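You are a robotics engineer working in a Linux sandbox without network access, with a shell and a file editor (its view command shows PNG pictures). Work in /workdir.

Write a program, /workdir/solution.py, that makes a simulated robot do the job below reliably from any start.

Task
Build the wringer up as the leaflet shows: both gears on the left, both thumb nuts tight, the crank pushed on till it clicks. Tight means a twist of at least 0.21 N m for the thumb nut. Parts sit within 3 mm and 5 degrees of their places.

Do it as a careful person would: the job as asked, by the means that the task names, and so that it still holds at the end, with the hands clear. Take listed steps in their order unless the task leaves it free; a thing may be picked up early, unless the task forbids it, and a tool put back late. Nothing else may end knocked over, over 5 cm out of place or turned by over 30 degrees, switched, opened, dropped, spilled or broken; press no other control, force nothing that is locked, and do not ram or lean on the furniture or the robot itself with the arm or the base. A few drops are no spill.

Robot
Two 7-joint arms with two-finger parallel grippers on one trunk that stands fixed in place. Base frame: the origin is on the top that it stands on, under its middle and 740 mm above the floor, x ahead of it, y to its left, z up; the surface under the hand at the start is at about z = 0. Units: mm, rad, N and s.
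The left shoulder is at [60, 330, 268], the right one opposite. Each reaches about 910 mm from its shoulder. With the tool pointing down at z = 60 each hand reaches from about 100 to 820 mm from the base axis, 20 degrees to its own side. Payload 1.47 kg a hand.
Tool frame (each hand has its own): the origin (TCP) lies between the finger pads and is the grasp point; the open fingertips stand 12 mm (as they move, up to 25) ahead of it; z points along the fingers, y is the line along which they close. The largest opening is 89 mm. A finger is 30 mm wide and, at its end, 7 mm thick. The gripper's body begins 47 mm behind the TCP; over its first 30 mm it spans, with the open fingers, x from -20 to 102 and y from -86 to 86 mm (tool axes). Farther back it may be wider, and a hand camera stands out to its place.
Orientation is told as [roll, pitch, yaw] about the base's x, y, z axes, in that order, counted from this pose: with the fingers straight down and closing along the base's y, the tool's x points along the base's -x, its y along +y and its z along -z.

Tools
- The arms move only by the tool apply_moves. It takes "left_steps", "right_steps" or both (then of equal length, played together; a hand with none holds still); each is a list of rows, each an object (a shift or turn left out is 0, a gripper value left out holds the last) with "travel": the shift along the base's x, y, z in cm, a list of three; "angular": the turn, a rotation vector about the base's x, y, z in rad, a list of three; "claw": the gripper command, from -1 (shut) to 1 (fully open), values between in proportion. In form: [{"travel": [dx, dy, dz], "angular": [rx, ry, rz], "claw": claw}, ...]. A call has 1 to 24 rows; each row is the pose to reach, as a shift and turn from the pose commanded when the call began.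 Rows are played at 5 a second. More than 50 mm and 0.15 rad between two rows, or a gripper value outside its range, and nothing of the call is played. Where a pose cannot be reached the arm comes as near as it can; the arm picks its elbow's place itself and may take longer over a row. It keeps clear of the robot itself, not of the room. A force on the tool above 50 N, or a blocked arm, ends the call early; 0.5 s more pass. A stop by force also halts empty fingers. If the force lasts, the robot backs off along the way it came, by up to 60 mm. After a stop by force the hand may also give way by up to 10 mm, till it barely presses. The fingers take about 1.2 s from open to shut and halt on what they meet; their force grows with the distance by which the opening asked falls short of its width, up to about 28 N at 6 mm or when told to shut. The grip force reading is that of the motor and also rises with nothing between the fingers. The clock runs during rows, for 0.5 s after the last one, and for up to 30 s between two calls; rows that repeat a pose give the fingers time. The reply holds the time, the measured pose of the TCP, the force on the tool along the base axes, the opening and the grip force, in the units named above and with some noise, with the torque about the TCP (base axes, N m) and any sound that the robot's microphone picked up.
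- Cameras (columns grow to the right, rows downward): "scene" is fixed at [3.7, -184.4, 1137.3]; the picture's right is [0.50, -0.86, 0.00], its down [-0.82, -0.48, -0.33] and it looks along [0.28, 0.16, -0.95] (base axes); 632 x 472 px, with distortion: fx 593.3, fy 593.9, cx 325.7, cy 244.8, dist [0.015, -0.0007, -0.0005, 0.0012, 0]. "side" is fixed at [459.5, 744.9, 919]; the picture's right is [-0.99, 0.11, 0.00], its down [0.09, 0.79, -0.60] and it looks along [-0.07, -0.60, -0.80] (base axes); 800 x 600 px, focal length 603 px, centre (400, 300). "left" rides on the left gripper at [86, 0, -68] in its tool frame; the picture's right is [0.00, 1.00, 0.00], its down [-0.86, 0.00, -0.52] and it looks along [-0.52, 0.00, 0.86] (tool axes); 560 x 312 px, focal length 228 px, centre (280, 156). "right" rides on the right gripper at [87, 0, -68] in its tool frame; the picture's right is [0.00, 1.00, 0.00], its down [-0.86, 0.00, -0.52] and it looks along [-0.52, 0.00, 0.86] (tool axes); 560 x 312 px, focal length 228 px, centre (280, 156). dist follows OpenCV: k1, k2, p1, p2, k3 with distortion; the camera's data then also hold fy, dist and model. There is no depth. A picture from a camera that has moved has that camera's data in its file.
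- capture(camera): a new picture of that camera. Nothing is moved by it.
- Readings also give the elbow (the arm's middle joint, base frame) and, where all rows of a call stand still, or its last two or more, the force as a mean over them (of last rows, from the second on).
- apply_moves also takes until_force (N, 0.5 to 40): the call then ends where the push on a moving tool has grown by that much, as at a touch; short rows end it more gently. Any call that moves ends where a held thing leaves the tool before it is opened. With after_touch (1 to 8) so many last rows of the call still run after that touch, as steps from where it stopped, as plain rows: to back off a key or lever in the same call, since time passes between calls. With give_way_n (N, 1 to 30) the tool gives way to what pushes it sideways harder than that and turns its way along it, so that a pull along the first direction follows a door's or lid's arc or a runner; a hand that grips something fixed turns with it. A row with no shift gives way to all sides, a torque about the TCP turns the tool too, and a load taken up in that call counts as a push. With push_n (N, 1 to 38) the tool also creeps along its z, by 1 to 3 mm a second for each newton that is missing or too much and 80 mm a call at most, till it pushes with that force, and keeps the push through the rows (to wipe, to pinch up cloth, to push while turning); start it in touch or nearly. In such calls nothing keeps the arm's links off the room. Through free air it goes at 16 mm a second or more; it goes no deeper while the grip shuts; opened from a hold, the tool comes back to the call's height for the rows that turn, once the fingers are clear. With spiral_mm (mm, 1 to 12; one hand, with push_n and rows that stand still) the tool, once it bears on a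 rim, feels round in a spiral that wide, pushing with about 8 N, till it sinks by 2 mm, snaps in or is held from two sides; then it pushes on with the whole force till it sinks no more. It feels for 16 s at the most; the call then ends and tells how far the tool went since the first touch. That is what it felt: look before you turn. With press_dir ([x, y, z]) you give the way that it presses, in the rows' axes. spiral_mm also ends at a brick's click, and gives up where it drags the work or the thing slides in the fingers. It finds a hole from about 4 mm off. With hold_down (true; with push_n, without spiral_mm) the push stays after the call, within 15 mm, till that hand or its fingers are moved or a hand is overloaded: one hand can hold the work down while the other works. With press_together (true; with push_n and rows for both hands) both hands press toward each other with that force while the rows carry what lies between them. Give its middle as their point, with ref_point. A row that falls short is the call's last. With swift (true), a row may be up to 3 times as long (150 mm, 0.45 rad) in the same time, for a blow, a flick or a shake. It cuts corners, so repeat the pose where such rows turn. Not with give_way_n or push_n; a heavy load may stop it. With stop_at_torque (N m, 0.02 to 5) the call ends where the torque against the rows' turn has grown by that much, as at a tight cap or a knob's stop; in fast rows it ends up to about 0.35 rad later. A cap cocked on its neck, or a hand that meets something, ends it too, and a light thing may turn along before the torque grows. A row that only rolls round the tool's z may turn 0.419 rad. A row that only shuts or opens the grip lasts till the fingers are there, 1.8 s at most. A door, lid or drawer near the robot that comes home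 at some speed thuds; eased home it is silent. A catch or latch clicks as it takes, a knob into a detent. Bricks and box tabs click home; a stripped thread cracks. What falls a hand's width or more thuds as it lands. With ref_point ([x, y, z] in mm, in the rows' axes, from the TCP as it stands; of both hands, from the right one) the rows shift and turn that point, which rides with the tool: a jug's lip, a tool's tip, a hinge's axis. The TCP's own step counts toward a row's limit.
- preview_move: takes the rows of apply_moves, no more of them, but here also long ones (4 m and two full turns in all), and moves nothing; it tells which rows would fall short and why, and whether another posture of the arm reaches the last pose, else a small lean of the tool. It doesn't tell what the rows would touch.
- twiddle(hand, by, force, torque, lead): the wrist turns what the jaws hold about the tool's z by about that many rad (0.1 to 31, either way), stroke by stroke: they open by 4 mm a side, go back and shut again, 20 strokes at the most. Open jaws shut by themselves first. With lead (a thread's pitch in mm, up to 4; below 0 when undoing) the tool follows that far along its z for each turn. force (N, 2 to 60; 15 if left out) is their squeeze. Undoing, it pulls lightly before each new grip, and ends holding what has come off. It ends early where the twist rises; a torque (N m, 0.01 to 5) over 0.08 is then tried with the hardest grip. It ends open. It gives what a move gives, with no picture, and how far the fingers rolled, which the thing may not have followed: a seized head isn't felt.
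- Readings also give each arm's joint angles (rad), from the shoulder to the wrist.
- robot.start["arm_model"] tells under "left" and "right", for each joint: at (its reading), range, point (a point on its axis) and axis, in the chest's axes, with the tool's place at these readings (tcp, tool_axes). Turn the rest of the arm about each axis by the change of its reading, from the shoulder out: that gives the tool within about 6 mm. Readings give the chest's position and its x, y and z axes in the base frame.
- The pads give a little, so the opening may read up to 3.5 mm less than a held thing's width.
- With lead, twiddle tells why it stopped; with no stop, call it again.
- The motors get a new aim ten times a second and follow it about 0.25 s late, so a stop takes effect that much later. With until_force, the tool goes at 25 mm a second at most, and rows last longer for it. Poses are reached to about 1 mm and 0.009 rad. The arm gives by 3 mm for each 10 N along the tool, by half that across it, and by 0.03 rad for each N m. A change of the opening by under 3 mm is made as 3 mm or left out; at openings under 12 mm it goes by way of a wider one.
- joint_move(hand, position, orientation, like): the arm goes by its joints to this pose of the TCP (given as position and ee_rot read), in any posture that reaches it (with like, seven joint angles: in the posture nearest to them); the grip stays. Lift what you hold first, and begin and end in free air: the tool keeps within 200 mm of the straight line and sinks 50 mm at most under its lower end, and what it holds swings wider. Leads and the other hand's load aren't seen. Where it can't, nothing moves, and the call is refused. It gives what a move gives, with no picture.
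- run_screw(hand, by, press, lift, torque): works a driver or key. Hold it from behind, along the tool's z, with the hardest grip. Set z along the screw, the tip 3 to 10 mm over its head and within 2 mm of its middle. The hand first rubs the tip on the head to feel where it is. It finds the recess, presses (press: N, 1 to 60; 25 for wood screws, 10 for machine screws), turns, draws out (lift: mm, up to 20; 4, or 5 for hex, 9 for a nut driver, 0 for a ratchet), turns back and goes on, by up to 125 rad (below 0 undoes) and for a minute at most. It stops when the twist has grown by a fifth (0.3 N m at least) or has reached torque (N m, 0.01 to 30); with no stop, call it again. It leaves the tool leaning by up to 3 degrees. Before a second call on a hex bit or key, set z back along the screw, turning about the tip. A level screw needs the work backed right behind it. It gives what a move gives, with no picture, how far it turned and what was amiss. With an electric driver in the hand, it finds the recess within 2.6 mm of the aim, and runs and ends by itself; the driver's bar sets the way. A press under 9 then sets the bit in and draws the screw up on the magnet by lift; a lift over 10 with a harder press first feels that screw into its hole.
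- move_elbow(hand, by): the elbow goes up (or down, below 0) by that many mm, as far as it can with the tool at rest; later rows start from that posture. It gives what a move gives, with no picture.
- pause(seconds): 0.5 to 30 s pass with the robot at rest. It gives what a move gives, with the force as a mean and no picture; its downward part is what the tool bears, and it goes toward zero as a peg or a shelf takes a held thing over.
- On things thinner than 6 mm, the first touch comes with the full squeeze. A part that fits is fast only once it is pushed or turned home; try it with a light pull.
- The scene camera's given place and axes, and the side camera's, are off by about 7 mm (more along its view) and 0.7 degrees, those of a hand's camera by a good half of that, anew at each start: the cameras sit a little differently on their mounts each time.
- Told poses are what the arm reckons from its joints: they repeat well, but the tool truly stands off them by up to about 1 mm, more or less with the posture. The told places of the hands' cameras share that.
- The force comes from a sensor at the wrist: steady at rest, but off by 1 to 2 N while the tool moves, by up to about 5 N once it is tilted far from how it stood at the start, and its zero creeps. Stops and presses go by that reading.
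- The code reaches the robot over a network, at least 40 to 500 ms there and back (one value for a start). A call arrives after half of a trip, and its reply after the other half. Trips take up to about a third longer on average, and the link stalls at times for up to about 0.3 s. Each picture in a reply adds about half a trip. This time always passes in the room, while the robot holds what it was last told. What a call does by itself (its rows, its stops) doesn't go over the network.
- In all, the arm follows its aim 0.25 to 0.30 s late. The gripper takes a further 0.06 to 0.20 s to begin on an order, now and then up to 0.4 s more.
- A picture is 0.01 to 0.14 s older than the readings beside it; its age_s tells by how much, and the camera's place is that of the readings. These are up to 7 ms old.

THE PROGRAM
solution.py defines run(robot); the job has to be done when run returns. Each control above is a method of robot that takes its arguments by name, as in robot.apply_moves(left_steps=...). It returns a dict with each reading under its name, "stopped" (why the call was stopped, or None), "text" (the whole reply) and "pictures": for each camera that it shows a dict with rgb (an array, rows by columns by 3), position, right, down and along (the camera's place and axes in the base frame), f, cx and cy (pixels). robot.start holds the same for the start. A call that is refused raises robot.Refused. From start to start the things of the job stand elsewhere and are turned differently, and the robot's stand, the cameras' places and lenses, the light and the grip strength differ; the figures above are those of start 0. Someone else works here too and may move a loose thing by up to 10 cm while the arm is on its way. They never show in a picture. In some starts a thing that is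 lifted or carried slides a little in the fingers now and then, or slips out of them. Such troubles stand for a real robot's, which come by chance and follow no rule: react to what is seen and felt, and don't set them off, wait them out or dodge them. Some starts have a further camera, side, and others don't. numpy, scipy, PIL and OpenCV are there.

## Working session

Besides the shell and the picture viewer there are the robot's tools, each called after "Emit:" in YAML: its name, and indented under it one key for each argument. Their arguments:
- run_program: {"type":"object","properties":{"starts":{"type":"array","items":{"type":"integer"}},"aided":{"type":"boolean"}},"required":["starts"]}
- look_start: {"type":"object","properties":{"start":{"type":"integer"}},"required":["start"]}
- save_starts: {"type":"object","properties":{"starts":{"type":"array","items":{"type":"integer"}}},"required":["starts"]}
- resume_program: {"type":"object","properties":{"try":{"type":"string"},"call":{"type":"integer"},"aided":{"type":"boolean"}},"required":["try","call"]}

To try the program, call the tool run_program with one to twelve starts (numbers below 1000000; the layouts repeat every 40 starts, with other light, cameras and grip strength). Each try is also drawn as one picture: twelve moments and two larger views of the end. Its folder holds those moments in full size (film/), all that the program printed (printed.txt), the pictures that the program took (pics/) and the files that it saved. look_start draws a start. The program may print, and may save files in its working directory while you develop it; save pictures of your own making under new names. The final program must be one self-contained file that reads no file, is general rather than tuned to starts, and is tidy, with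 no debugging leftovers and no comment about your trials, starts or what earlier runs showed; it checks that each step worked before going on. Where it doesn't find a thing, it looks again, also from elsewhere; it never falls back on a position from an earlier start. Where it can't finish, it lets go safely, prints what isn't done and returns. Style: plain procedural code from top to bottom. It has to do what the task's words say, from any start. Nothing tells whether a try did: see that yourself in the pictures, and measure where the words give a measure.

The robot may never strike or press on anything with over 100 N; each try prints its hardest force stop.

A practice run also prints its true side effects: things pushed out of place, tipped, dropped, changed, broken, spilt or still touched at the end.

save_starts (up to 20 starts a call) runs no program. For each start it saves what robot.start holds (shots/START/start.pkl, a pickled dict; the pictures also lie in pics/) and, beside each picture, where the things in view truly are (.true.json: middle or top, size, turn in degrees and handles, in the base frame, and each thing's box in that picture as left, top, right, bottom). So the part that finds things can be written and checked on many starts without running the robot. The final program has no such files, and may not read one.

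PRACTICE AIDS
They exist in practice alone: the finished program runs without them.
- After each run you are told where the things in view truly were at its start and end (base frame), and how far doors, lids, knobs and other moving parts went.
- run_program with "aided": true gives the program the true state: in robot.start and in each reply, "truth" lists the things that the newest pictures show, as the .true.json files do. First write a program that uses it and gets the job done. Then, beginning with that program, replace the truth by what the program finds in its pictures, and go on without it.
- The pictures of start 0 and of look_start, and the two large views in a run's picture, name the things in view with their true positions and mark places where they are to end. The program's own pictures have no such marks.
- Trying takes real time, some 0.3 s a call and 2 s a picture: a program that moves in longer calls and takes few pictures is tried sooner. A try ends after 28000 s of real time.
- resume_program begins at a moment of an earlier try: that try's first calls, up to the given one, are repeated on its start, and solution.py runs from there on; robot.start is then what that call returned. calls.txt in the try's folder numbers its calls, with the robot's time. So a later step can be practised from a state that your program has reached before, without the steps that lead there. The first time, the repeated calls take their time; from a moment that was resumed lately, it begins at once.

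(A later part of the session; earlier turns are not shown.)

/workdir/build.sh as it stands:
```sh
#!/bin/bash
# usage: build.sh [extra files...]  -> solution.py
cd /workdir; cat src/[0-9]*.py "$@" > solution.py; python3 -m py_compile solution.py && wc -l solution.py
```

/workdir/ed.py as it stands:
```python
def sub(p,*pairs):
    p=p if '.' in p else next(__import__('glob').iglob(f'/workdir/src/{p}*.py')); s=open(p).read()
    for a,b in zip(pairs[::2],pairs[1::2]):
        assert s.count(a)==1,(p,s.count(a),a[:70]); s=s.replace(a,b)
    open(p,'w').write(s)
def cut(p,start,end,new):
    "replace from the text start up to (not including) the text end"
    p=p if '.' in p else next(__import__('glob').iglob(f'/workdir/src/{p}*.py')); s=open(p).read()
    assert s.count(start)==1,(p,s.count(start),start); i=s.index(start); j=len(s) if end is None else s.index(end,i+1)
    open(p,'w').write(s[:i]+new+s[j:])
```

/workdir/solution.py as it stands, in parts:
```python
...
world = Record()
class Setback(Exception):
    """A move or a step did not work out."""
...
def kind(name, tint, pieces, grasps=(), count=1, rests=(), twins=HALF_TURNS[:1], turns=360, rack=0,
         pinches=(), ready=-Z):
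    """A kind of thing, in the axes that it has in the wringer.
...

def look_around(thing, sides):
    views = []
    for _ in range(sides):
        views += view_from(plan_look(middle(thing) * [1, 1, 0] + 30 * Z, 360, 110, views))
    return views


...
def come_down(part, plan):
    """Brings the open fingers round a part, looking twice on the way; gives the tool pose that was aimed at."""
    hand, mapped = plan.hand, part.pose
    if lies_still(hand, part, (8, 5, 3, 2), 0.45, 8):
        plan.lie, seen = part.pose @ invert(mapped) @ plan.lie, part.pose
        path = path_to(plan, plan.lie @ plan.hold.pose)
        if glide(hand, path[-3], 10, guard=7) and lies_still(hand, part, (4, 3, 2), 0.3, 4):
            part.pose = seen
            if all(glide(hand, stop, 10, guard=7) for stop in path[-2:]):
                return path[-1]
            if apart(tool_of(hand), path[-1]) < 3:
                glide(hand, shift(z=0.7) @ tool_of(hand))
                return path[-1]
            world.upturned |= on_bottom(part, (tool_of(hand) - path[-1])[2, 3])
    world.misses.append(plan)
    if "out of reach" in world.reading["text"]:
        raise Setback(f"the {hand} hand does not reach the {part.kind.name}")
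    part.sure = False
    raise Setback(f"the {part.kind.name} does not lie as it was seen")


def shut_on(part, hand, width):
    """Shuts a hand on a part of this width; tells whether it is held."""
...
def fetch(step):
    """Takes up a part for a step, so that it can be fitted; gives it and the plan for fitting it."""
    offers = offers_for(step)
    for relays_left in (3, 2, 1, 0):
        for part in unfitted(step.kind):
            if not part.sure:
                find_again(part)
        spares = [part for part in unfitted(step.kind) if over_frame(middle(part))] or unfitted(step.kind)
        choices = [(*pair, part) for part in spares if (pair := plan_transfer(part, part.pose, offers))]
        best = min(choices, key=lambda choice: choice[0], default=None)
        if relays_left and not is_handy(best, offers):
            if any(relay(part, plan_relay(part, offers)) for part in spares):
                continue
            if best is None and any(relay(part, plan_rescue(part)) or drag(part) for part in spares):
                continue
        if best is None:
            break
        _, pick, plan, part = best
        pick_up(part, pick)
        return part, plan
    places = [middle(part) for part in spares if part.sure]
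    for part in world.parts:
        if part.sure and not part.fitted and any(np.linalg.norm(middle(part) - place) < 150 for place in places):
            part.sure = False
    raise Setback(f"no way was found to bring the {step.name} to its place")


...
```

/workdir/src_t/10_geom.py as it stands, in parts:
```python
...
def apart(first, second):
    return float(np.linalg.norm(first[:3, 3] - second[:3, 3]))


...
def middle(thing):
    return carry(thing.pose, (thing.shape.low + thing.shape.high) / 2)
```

```bash
cd /workdir && cat src/20_parts.py
```

```text
# ---------------------------------------------------------------- the things of the job

HALF_TURNS = [turn(Z, 0), turn(Z, 180)]
ROLLS = [turn(Y, angle) for angle in (0, 12, -12, 22, -22, 35, -35, 48, -48)]
ALL_TURNS = [turn(Z, angle) for angle in range(0, 360, 30)]


def fingertip(width):
    """How far the fingertips stand ahead of the TCP at this opening."""
    return np.sqrt(55 ** 2 - (width / 2 - 9) ** 2) - 30


@functools.cache
def gripper(width, camera=True):
    tip, pad = fingertip(width), width / 2
    swing = np.arcsin((pad - 9) / 55) + 0.42
    pieces = []
    for side in BOTH:
        root, joint = np.array([pad + 11, tip - 45]), np.array([pad + 26, tip - 61])
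        knuckle = np.array([35 + 51 * np.sin(swing), -91 + 51 * np.cos(swing)])
        pieces += [box(-15.5, 15.5, side * pad, side * (pad + 7.5), tip - 39, tip, DARK),
                   box(-8.5, 8.5, side * (pad + 4), side * (pad + 13.5), tip - 45, tip - 10, DARK),
                   rod(0, side * root[0], root[1], 6.5, -13, 13, DARK)]
        pieces += [rod(0, side * y, z, 8, -8, 8, DARK)
                   for y, z in ((root + joint) / 2, joint, (joint + knuckle) / 2, knuckle)]
    pieces += [box(-21, 21, -52, 52, -59, -47, WHITE), box(-27, 27, -54, 54, -107, -53, WHITE),
               box(-38, 38, -50, 50, -165, -89, WHITE), box(-62, -32, -20, 20, -125, -83, DARK)]
    if camera:
        pieces += [box(72, 108, -16, 16, -100, -63, DARK), box(36, 80, -10, 10, -132, -95, DARK)]
    return solid(pieces)


def grasp(tips, closing, approach, width):
    """A way to hold a part: the tool's pose in the part's axes, with the fingertips' middle at tips."""
    closing, approach = unit(closing), unit(approach)
    axes = np.column_stack([np.cross(closing, approach), closing, approach])
    return Record(pose=pose(np.asarray(tips) - approach * fingertip(width), axes), width=width)


def from_above(height, width, raised):
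    """Grasps across y with the fingertips at a height: upright, and leaning with the tips raised by so much."""
    return [grasp((0, 0, height + raised * abs(side)), Y, 0.36 * side * X - Z, width) for side in (0, *BOTH)]


def along_y(x, z, width, *offsets):
    """Pinches across x, in the middle of a long part and so far to either side of it."""
    return [((x, y, z), X, width) for y in (0, *offsets, *(-offset for offset in offsets))]


def channel(height):
    """The four flanges by which a fork or a block rides on the posts."""
    return [box(a * 11, a * 18, b * 8, b * 11.5, 0, height, BRASS) for a, b in PAIRS]


def roller(tint, shaft_end):
    return [rod(1, 0, 0, 18, -95, 95, tint), rod(1, 0, 0, 6, -shaft_end, 125, STEEL),
            rod(1, 0, 0, 18.5, 124, 134, STEEL)]


def kind(name, tint, pieces, grasps=(), count=1, rests=(), twins=HALF_TURNS[:1], turns=360, rack=0,
         pinches=(), ready=-Z):
    """A kind of thing, in the axes that it has in the wringer.

    grasps are those that can fit it. rests are the directions that can point down when it lies, from the
    usual one on, and ready is the one that it is fitted from. twins are the turns that leave it as it is,
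    and turns is the range in degrees over which it looks different. rack is the height of its rack.
    pinches are the middle, the direction and the width of each pair of faces that the pads can hold.
    """
    return Record(name=name, tint=tint, shape=solid(pieces), grasps=list(grasps), count=count,
                  rests=[unit(down) for down in rests or [-Z]], twins=twins, turns=turns, rack=rack,
                  pinches=list(pinches), ready=ready)


FRAME = kind("frame", GREEN, [box(-62, 62, -126, 126, 0, 10, GREEN)] + [
    piece for s in BOTH for piece in (
        box(-27, 27, s * 103, s * 117, 9, 76, GREEN), box(-25, 25, s * 91.5, s * 95.5, 9, 15, GREEN),
        box(s * 43.5, s * 47.5, -60, 60, 9, 15, GREEN), rod(2, 20, s * 110, 4, 159, 182, STEEL),
        rod(2, -20, s * 110, 4, 159, 173, STEEL))] + [
    piece for a, s in PAIRS for piece in (
        box(a * 13, a * 27, s * 103, s * 117, 75, 160, GREEN), box(a * 26, a * 76, s * 103, s * 117, 74, 88, GREEN),
        rod(2, a * 58, s * 110, 3, 87, 100, STEEL))])
LEAFLET = kind("leaflet", WHITE, [box(0, 3, -210, 210, 0, 299, WHITE)], rests=[(0.47, 0, -0.883)])
# The stand is kept clear of as a whole, unless a part may have got in at its open sides.
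LEAFLET_STAND = solid([box(-4, 170, -213, 213, -4, 303, WHITE)])
OPEN_STAND = solid([box(-4, 7, -213, 213, -4, 303, WHITE), box(-4, 170, -135, 135, -4, 303, WHITE)])
CRADLE = solid([box(-27, 27, s * 52, s * 68, -30, 0, DARK) for s in BOTH] + [box(-37, 37, -70, 70, -30, -25, DARK)])
RACK = solid([box(-36, 36, s * 58, s * 76, -12, -0.5, DARK) for s in BOTH] + [box(-36, 36, -70, 70, -12, -8, DARK)])

PAN = kind("drip pan", WHITE,
           [box(-41, 41, -89, 89, 0, 2.5, WHITE)] + [box(s * 39, s * 42, -90, 90, 0, 20, WHITE) for s in BOTH]
           + [box(-42, 42, s * 87, s * 90, 0, 20, WHITE) for s in BOTH],
           [grasp((40.5, -12 * s, 7.5), s * X, -Z, 3) for s in BOTH], twins=HALF_TURNS, turns=180,
           pinches=[pinch for s in BOTH for pinch in (
               *along_y(s * 40.5, 13, 3, 55), ((0, s * 88.5, 13), Y, 3), ((0, s * 68, 10), X, 84))])
FORK = kind("bearing fork", BRASS,
            [box(-12, 12, -11.5, 11.5, 0, 6, BRASS)] + [box(s * 7, s * 12, -11.5, 11.5, 0, 50, BRASS) for s in BOTH]
            + channel(50), from_above(39.5, 23, 1), count=2, rests=[-Z, X, Y, Z], twins=HALF_TURNS,
            turns=180, pinches=[((0, 0, 25), Y, 23), ((0, 0, 25), X, 36), ((0, 0, 25), Z, 50)])
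ROLLER_GRASPS = [grasp((0, -10 * s, -8), s * X, -Z, 36) for s in BOTH]
DRIVEN = kind("driven roller", ORANGE, roller(ORANGE, 143), ROLLER_GRASPS, twins=ROLLS, rack=12,
              pinches=along_y(0, 0, 36, 55))
TOP = kind("top roller", CREAM, roller(CREAM, 126), ROLLER_GRASPS, twins=ROLLS, rack=12,
           pinches=along_y(0, 0, 36, 55))
BLOCK = kind("pressure block", BRASS,
             [box(-12, 12, -11.5, 11.5, 0, 12, BRASS), rod(2, 0, 0, 4, 11, 22, STEEL)] + channel(12),
             from_above(6, 23, 1.5), count=2, rests=[-Z, X, Y, (0, 4, 3), (5, 0, 7)], twins=HALF_TURNS, turns=180,
             pinches=[((0, 0, 7), Y, 23), ((0, 0, 7), X, 36)])
SPRING = kind("pressure spring", BLUE, [rod(2, 0, 0, 7.9, 1.8, 16.2, BLUE), rod(2, 0, 0, 6.2, 0, 18, BLUE)],
              from_above(10.5, 16.5, 0), count=2, rests=[-Z, X], twins=ALL_TURNS, turns=0,
              pinches=[((0, 0, 9), Y, 16.5), ((0, 0, 9), Z, 18)])
BAR = kind("top bar", RED,
           [box(-28, 28, -122, 122, 0, 10, RED)] + [rod(2, a * 20, s * 110, 5, -0.12, 10.12, HOLE) for a, s in PAIRS],
           [grasp((0, 0, 0), s * X, -Z, 56) for s in BOTH], turns=180, rack=12,
           pinches=along_y(0, 5, 56, 50, 95))
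NUT = kind("thumb nut", BRASS, [rod(2, 0, 0, 13.7, 0, 13, BRASS), rod(2, 0, 0, 4, -0.12, 13.12, HOLE)],
           [grasp((0, 0, 3), Y, -Z, 27)], count=2, rests=[-Z, X], twins=ALL_TURNS, turns=0,
           pinches=[((0, 0, 6.5), Y, 27), ((0, 0, 6.5), Z, 13)])
BOARD = kind("feed board", TAN,
             [box(-21, 21, -122, 122, 0, 8, TAN)] + [rod(2, 0, s * 110, 4, -0.12, 8.12, HOLE) for s in BOTH],
             [grasp((0, y, 2 - y / 30), s * X, -y / 150 * Y - Z, 42) for s in BOTH for y in (0, 30)],
             count=2, rests=[-Z, (1, 0, -1.8), (-1, 0, -1.8)], turns=180, rack=12, pinches=along_y(0, 4, 42, 50, 100))
CRANK = kind("crank", RED,
             [rod(1, 0, 0, 12, -20.5, 0, RED), rod(1, 0, 0, 9.3, -23, -19.5, RED),
              box(-7.3, 7.3, -18.8, -5.8, -69, 0, RED), rod(1, 0, -69, 11.5, -19.5, -2, RED),
              rod(1, 0, -69, 9.3, -45, -19, DARK), rod(1, 0, -69, 11.2, -67, -44, DARK),
              rod(1, 0, -69, 7, -69.5, -66, DARK)],
             [grasp((0, -1 - 15.5 * np.sin(lean) - 3, -4 * np.sin(lean)), X, (0, np.cos(lean), -np.sin(lean)), 24)
              for lean in (0.2, 0.35, 0.5)],
             rests=[X, -X, Y], ready=Y, pinches=[((0, -55, -69), Z, 23), ((0, -11, 0), X, 24)])
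FAMILIES = [BOARD], [BAR], [DRIVEN], [TOP], [PAN], [CRANK], [FORK, BLOCK, NUT], [SPRING]
KINDS = sum(FAMILIES, [])


def step(name, kind, seat, clear, entry, way=Z, release=None, push=10, aside=0, short=2.5):
    """A step of the leaflet, in the frame's axes.

    The part is let go at release, which is its seat unless told. It comes there along the way, first
    stopping so many mm off to be clear of the frame, and again just before its entry. It is in when it is
    less than short from its release. Where it could settle to either side, it is then moved aside along x.
    """
    return Record(name=name, kind=kind, seat=seat, release=seat if release is None else release, way=way,
                  stops=(clear, (clear + entry) / 2, entry, entry / 2, 0), push=push, aside=aside, short=short)


SIDES = (("left", 110), ("right", -110))
BOARD_LEAN = 24.5
STEPS = [
    step("drip pan", PAN, shift(0, 0, 10), 205, 12),
    *(step(f"{side} bearing fork", FORK, shift(0, y, 76), 135, 90) for side, y in SIDES),
    step("driven roller", DRIVEN, shift(0, 0, 88), 135, 52, aside=-0.7),
    step("top roller", TOP, shift(0, 0, 124), 100, 16, aside=1.2),
    *(step(f"{side} pressure block", BLOCK, shift(0, y, 130), 73, 28, release=shift(0, y, 138), push=0, aside=-2)
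      for side, y in SIDES),
    *(step(f"{side} spring", SPRING, shift(-1, y, 142), 70, 22, push=4) for side, y in SIDES),
    step("top bar", BAR, shift(0, 0, 160), 52, 28),
    *(step(f"{side} thumb nut", NUT, shift(20, y, 170), 35, 9, release=shift(20, y, 179), push=5)
      for side, y in SIDES),
    *(step(f"{side} feed board", BOARD, shift(s * 58, 0, 88), 65, 10, turn(Y, s * BOARD_LEAN)[:3, 2],
           shift(s * 58, 0, 100) @ turn(Y, s * BOARD_LEAN) @ shift(z=-3), 0)
      for side, s in (("near", -1), ("far", 1))),
    step("crank", CRANK, shift(0, -126.5, 88), 60, 16, -Y, shift(0, -134, 88))]
```

```bash
cd /workdir && cp -r src src_bak8 && cat > e.py <<'EOF'
from ed import *
sub('45', '''def look_around(thing, sides):''', '''def doubt_around(places, within):
    """Marks the loose parts near these places for another look, as they may not lie as they were seen."""
    for part in world.parts:
        if part.sure and not part.fitted and any(np.linalg.norm(middle(part) - place) < within for place in places):
            part.sure = False


def look_around(thing, sides):''')
sub('60', '''    places = [middle(part) for part in spares if part.sure]
    for part in world.parts:
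        if part.sure and not part.fitted and any(np.linalg.norm(middle(part) - place) < 150 for place in places):
            part.sure = False
''', '''    doubt_around([middle(part) for part in spares if part.sure], 150)
''')
sub('50', '''        raise Setback(f"the {hand} hand does not reach the {part.kind.name}")
    part.sure = False
''', '''        raise Setback(f"the {hand} hand does not reach the {part.kind.name}")
    if world.reading["stopped"]:
        repeats = sum(apart(miss.path[-1], plan.path[-1]) < 50 for miss in world.misses)
        doubt_around([middle(part)], 65 * min(repeats, 3))
    part.sure = False
''')
EOF
PYTHONPATH=. python3 e.py && diff -r src_bak8 src; ./build.sh && awk 'length>120' solution.py; python3 t_unused.py; grep -n "def apart" -A4 src/10_geom.py; grep -n "def snap" -A14 src/40_see.py; grep -n "misses" src/*.py
```

```text
diff -r src_bak8/45_map.py src/45_map.py
296a297,303
> def doubt_around(places, within):
>     """Marks the loose parts near these places for another look, as they may not lie as they were seen."""
>     for part in world.parts:
>         if part.sure and not part.fitted and any(np.linalg.norm(middle(part) - place) < within for place in places):
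>             part.sure = False
> 
> 
diff -r src_bak8/50_hold.py src/50_hold.py
137a138,140
>     if world.reading["stopped"]:
>         repeats = sum(apart(miss.path[-1], plan.path[-1]) < 50 for miss in world.misses)
>         doubt_around([middle(part)], 65 * min(repeats, 3))
diff -r src_bak8/60_fit.py src/60_fit.py
309,312c309
<     places = [middle(part) for part in spares if part.sure]
<     for part in world.parts:
<         if part.sure and not part.fitted and any(np.linalg.norm(middle(part) - place) < 150 for place in places):
<             part.sure = False
---
>     doubt_around([middle(part) for part in spares if part.sure], 150)
2361 solution.py
unused def run
attrs never read []
40:def apart(first, second):
41-    return float(np.linalg.norm(first[:3, 3] - second[:3, 3]))
42-
43-
44-def blend(start, end, share):
57:def snap(*hands):
58-    act("pause", seconds=0.5)
59-    return [make_view(hand, world.robot.capture(camera=hand)["pictures"][hand]) for hand in hands]
60-
61-
62-def likeness(layers, tint):
63-    """From 0 to 1, how well each pixel suits a tint."""
64-    if tint not in layers.likeness:
65-        hue, saturation, value = layers.hsv.transpose(2, 0, 1)
66-        if tint in COLOURS:
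67-            wanted, leeway, least = COLOURS[tint]
68-            off = ((hue - wanted + 180) % 360 - 180) / leeway
69-            suits = np.exp(-(off * off) ** 2) * np.clip(saturation / least * 1.4 - 0.8, 0, 1)
70-            suits *= np.clip(value * 14 - 0.8, 0, 1)
71-        else:
src/30_arm.py:219:    for miss in world.misses:
src/35_move.py:91:        world.misses.append(plan)
src/35_move.py:161:    world.way_out, world.trail, world.misses, world.sounds = dict.fromkeys(HANDS), dict.fromkeys(HANDS, []), [], ""
src/50_hold.py:135:    world.misses.append(plan)
src/50_hold.py:139:        repeats = sum(apart(miss.path[-1], plan.path[-1]) < 50 for miss in world.misses)
src/50_hold.py:181:        world.misses.append(plan)
src/50_hold.py:197:        world.misses.append(plan)
src/60_fit.py:210:    turned, misses = max(THREAD - height, 0) / PITCH * 2 * np.pi, 0
src/60_fit.py:219:        misses += "nothing" in stopped
src/60_fit.py:220:        if misses > 1 or turned > 100:
```

```bash
cd /workdir && cat x_flip.py; ./build.sh dev.py x_flip.py
```

```text
del STEPS[12:]; del STEPS[:9]
_mt = map_table
def map_table():
    _mt()
    for p in unfitted(NUT): p.sided = True; p.pose = p.pose @ end_over(NUT)
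_wrap('comes_off', lambda r, m, p, s, h: f'{r} {world.reading[h + "_position"]} {world.reading[h + "_ft_force"]}')
_wrap('claim', lambda r, m, f: f'{[(p.sided, p.pose[2, 2].round(2)) for p in world.parts if p.kind is NUT and p.pose is not None]}' if f.kind is NUT else None)
2494 solution.py
```

Emit:
run_program:
  starts: [247,248]

```text
start 247: the program ran to its end; ended at 2460 s after 1033 calls; force stops 0; side effects: none; picture: runs/048_start247/film.png
truly, at the start (base frame, mm): drip pan middle [386.0, -272.0, 10.0], turned -95.0 degrees; bearing fork middle [180.0, -122.0, 25.0], turned 5.0 degrees; bearing fork middle [271.0, -361.0, 25.0], turned -78.0 degrees; driven roller middle [199.0, 311.0, 30.0], turned -180.0 degrees; top roller middle [273.0, 319.0, 30.0], turned -180.0 degrees; pressure block middle [264.0, -204.0, 11.0], turned -112.0 degrees; pressure block middle [174.0, -220.0, 11.0], turned 51.0 degrees; pressure spring middle [201.0, -383.0, 9.0], turned 20.0 degrees; pressure spring middle [163.0, 75.0, 9.0], turned -131.0 degrees; top bar middle [480.0, -335.0, 17.0], turned -90.0 degrees; feed board middle [347.0, 283.0, 16.0], turned -82.0 degrees; feed board middle [438.0, 325.0, 16.0], turned -89.0 degrees; thumb nut middle [239.0, -282.0, 7.0], turned 81.0 degrees; thumb nut middle [412.0, -403.0, 7.0], turned -106.0 degrees; crank handle middle [592.0, 323.0, 12.0], turned 14.0 degrees; leaflet middle [576.0, 29.0, 133.0], turned -90.0 degrees
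truly, at the end (base frame, mm): drip pan middle [386.0, -274.0, 10.0], turned -95.0 degrees; bearing fork middle [180.0, -122.0, 25.0], turned 5.0 degrees; bearing fork middle [271.0, -361.0, 25.0], turned -78.0 degrees; driven roller middle [199.0, 311.0, 30.0], turned -180.0 degrees; top roller middle [273.0, 319.0, 30.0], turned -180.0 degrees; pressure block middle [264.0, -204.0, 11.0], turned -112.0 degrees; pressure block middle [174.0, -220.0, 11.0], turned 51.0 degrees; pressure spring middle [201.0, -383.0, 9.0], turned 20.0 degrees; pressure spring middle [163.0, 75.0, 9.0], turned -131.0 degrees; top bar middle [291.0, 1.0, 166.0], turned -90.0 degrees; feed board middle [347.0, 283.0, 16.0], turned -82.0 degrees; feed board middle [438.0, 325.0, 16.0], turned -89.0 degrees; thumb nut middle [310.0, 110.0, 178.0], turned 19.0 degrees; thumb nut middle [310.0, -110.0, 178.0], turned 95.0 degrees; crank handle middle [592.0, 323.0, 12.0], turned 14.0 degrees; milk hopper middle [395.0, 695.0, 34.0], turned -90.0 degrees
left thumb nut: the thumb nut left the right hand
left thumb nut: the left thumb nut is not in its place
left thumb nut: the left thumb nut is upside down
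left thumb nut: the left thumb nut is upside down
left thumb nut: the left thumb nut is upside down
right thumb nut: the right thumb nut is upside down

start 248: the program ran to its end; ended at 1419 s after 617 calls; force stops 0; side effects: none; picture: runs/048_start248/film.png
truly, at the start (base frame, mm): drip pan middle [293.0, -436.0, 10.0], turned -22.0 degrees; bearing fork middle [171.0, -670.0, 25.0], turned -71.0 degrees; bearing fork middle [106.0, -208.0, 25.0], turned -61.0 degrees; driven roller middle [249.0, 61.0, 30.0], turned -180.0 degrees; top roller middle [323.0, 69.0, 30.0], turned -180.0 degrees; pressure block middle [218.0, -550.0, 11.0], turned 20.0 degrees; pressure block middle [146.0, -555.0, 11.0], turned -52.0 degrees; pressure spring middle [421.0, -449.0, 9.0], turned 27.0 degrees; pressure spring middle [478.0, -299.0, 9.0], turned 54.0 degrees; top bar middle [535.0, -587.0, 17.0], turned -92.0 degrees; feed board middle [405.0, 41.0, 16.0], turned -83.0 degrees; feed board middle [482.0, 75.0, 16.0], turned -90.0 degrees; thumb nut middle [280.0, -579.0, 7.0], turned -119.0 degrees; thumb nut middle [333.0, -682.0, 7.0], turned 14.0 degrees; crank handle middle [588.0, 127.0, 12.0], turned 35.0 degrees; leaflet middle [647.0, -216.0, 133.0], turned -90.0 degrees
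truly, at the end (base frame, mm): drip pan middle [293.0, -436.0, 10.0], turned -22.0 degrees; bearing fork middle [171.0, -670.0, 25.0], turned -71.0 degrees; bearing fork middle [106.0, -208.0, 25.0], turned -61.0 degrees; driven roller middle [249.0, 61.0, 30.0], turned -180.0 degrees; top roller middle [323.0, 69.0, 30.0], turned -180.0 degrees; pressure block middle [218.0, -550.0, 11.0], turned 20.0 degrees; pressure block middle [146.0, -555.0, 11.0], turned -52.0 degrees; pressure spring middle [421.0, -449.0, 9.0], turned 27.0 degrees; pressure spring middle [478.0, -299.0, 9.0], turned 54.0 degrees; top bar middle [340.0, -250.0, 166.0], turned -90.0 degrees; feed board middle [405.0, 41.0, 16.0], turned -83.0 degrees; feed board middle [482.0, 75.0, 16.0], turned -90.0 degrees; thumb nut middle [360.0, -360.0, 178.0], turned -173.0 degrees; thumb nut middle [360.0, -140.0, 178.0], turned 82.0 degrees; crank handle middle [588.0, 127.0, 12.0], turned 35.0 degrees; cream spout middle [449.0, 621.0, 24.0], turned -20.0 degrees
left thumb nut: the left thumb nut is upside down
right thumb nut: the right thumb nut is upside down
```

```bash
cd /workdir; grep -E "PRINT|=====|comes_off|tighten|put_down|pick_up|claim|END" runs/048_start247/log.txt | cut -c1-200; tail -1 runs/048_start248/log.txt
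```

```text
[108 235] claim [(False, np.float64(1.0))] cpu 0.0
[111 239] claim [(False, np.float64(1.0)), (False, np.float64(1.0))] cpu 0.0
[137 287] ===== top bar
[151 309] pick_up top bar right sup 0.99 moved [ 0.9 -0.1  0. ] width 55.9 cost 0.2 lean 0 cpu 1.4
[179 349] ===== left thumb nut
[192 393] PRINT left thumb nut: the thumb nut left the right hand
[192 393] ===== left thumb nut
[202 412] claim [(np.True_, np.float64(-1.0)), (True, np.float64(-1.0))] cpu 0.0
[216 463] pick_up thumb nut right sup 0.76 moved [-0.2  2.2  0. ] width 27.8 cost 2.3 lean 62 cpu 0.9
[234 499] claim [(np.True_, np.float64(-0.0)), (True, np.float64(-1.0))] cpu 0.0
[234 499] put_down thumb nut at [ 259.6 -269.9   28.8] cpu 6.2
[246 523] pick_up thumb nut left sup 0.93 moved [-0.1 -0.2  0. ] width 28.5 cost 1.2 lean 27 cpu 0.4
[270 565] claim [(np.True_, np.float64(1.0)), (True, np.float64(-1.0))] cpu 0.0
[270 565] put_down thumb nut at [420.  -26.   24.1] cpu 5.1
[282 585] pick_up thumb nut right sup 0.94 moved [-0.3  0.2  0. ] width 27.8 cost 0.1 lean 0 cpu 0.5
[306 634] tighten False cpu 0.0
[309 640] comes_off False [309.7, 110.2, 199.9] [-0.7, 0.8, -0.1] cpu 0.0
[376 824] claim [(np.True_, np.float64(1.0)), (True, np.float64(-1.0))] cpu 0.0
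[376 824] PRINT left thumb nut: the left thumb nut is not in its place
[376 824] ===== left thumb nut
[389 849] pick_up thumb nut left sup 0.82 moved [-0.7  0.1 -0. ] width 26.6 cost 3.1 lean 0 cpu 0.7
[408 898] tighten False cpu 0.0
[412 906] comes_off True [309.5, 110.6, 215.6] [-0.3, -0.1, -0.6] cpu 0.0
[412 906] PRINT left thumb nut: the left thumb nut is upside down
[423 925] put_down thumb nut at [294.   69.8 196.2] cpu 2.2
[423 925] ===== left thumb nut
[479 1066] claim [(np.True_, np.float64(-1.0)), (True, np.float64(-1.0))] cpu 0.0
[491 1098] pick_up thumb nut right sup 0.65 moved [-1.7 -2.3  0. ] width 28.1 cost 1.9 lean 42 cpu 0.5
[519 1147] claim [(np.False_, np.float64(1.0)), (True, np.float64(-1.0))] cpu 0.0
[519 1147] put_down thumb nut at [420.    0.6  27.7] cpu 4.8
[534 1176] pick_up thumb nut right sup 0.93 moved [-0.6 -0.1  0. ] width 26.6 cost 0.1 lean 0 cpu 0.9
[563 1230] tighten False cpu 0.0
[567 1238] comes_off True [309.8, 109.8, 215.9] [-0.2, 0.3, -1.3] cpu 0.0
[567 1238] PRINT left thumb nut: the left thumb nut is upside down
[587 1271] claim [(np.True_, np.float64(-1.0)), (True, np.float64(-1.0))] cpu 0.0
[587 1271] put_down thumb nut at [427.1  46.8  27.9] cpu 5.0
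[587 1271] ===== left thumb nut
[600 1302] pick_up thumb nut left sup 0.90 moved [-0.5 -0.9  0. ] width 26.3 cost 4.1 lean 35 cpu 0.6
[620 1345] claim [(np.False_, np.float64(1.0)), (True, np.float64(-1.0))] cpu 0.0
[620 1345] put_down thumb nut at [420.    0.2  25.6] cpu 2.7
[635 1372] pick_up thumb nut right sup 0.93 moved [-0.2  0.1  0. ] width 27.4 cost 0.1 lean 0 cpu 0.9
[658 1424] tighten False cpu 0.0
[662 1432] comes_off True [309.8, 110.4, 215.0] [-0.4, 0.6, -1.6] cpu 0.0
[662 1432] PRINT left thumb nut: the left thumb nut is upside down
[682 1466] claim [(np.True_, np.float64(-1.0)), (True, np.float64(-1.0))] cpu 0.0
[682 1466] put_down thumb nut at [413.3  51.5  27.9] cpu 4.6
[682 1466] ===== left thumb nut
[694 1497] pick_up thumb nut left sup 0.85 moved [-0.5 -0.6  0. ] width 27.4 cost 1.2 lean 42 cpu 0.5
[716 1547] claim [(np.True_, np.float64(-0.0)), (True, np.float64(-1.0))] cpu 0.0
[716 1547] put_down thumb nut at [ 414.5 -104.4   34.3] cpu 4.8
[731 1578] pick_up thumb nut right sup 0.94 moved [0.5 0.2 0.1] width 28.1 cost 0.8 lean 27 cpu 0.9
[750 1620] claim [(np.True_, np.float64(1.0)), (True, np.float64(-1.0))] cpu 0.0
[750 1620] put_down thumb nut at [420. -61.  24.] cpu 3.1
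[762 1638] pick_up thumb nut right sup 0.92 moved [-0.5  0.2  0. ] width 27.4 cost 0.1 lean 0 cpu 0.5
[787 1846] tighten True cpu 0.1
[792 1852] ===== right thumb nut
[805 1880] pick_up thumb nut right sup 0.69 moved [0.2 0.5 0. ] width 28.1 cost 2.4 lean 62 cpu 1.2
[826 1918] claim [(np.True_, np.float64(1.0)), (np.True_, np.float64(0.0))] cpu 0.0
[826 1918] put_down thumb nut at [ 420.  -170.9   28.8] cpu 4.8
[840 1945] pick_up thumb nut right sup 0.95 moved [-1.3  2.7  0. ] width 28.1 cost 3.1 lean 62 cpu 0.8
[858 1980] claim [(np.True_, np.float64(1.0)), (np.True_, np.float64(1.0))] cpu 0.0
[858 1980] put_down thumb nut at [ 409.2 -161.    28.8] cpu 2.7
[872 2006] pick_up thumb nut right sup 0.92 moved [-0.4  1.6  0. ] width 27.4 cost 0.1 lean 0 cpu 0.8
[894 2050] tighten False cpu 0.0
[898 2057] comes_off True [309.6, -110.2, 214.9] [-0.5, 0.5, -1.5] cpu 0.0
[898 2057] PRINT right thumb nut: the right thumb nut is upside down
[916 2089] claim [(np.True_, np.float64(1.0)), (np.True_, np.float64(-1.0))] cpu 0.0
[916 2089] put_down thumb nut at [ 420.2 -150.    27.9] cpu 2.4
[916 2089] ===== right thumb nut
[931 2121] pick_up thumb nut right sup 0.77 moved [-0.1  0.2  0. ] width 27.4 cost 1.5 lean 52 cpu 0.9
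[956 2167] claim [(np.True_, np.float64(1.0)), (np.True_, np.float64(0.0))] cpu 0.0
[956 2167] put_down thumb nut at [ 420.  -127.3   29.7] cpu 5.5
[970 2195] pick_up thumb nut right sup 0.97 moved [-0.7  2.3  0. ] width 28.1 cost 1.1 lean 27 cpu 0.7
[988 2229] claim [(np.True_, np.float64(1.0)), (np.True_, np.float64(1.0))] cpu 0.0
[988 2229] put_down thumb nut at [ 420.  -131.1   24.1] cpu 2.5
[1002 2252] pick_up thumb nut right sup 0.96 moved [-0.6  1.4  0. ] width 27.4 cost 0.1 lean 0 cpu 0.8
[1025 2449] tighten True cpu 0.1
[1032 2460] END real 2193 cpu 484
[617 1419] END real 1160 cpu 177
```

```bash
cd /workdir && ./build.sh && cp solution.py sol_049.py && tail -15 solution.py
```

```text
2361 solution.py
        park(hand)


def run(robot):
    wake_up(robot)
    steps = list(STEPS)
    try:
        map_table()
        while steps:
            complete(steps[0])
            steps.pop(0)
    except Setback as trouble:
        print(f"Giving up: {trouble}. Not done: {', '.join(step.name for step in steps)}.")
    for hand in HANDS:
        retire(hand)
```

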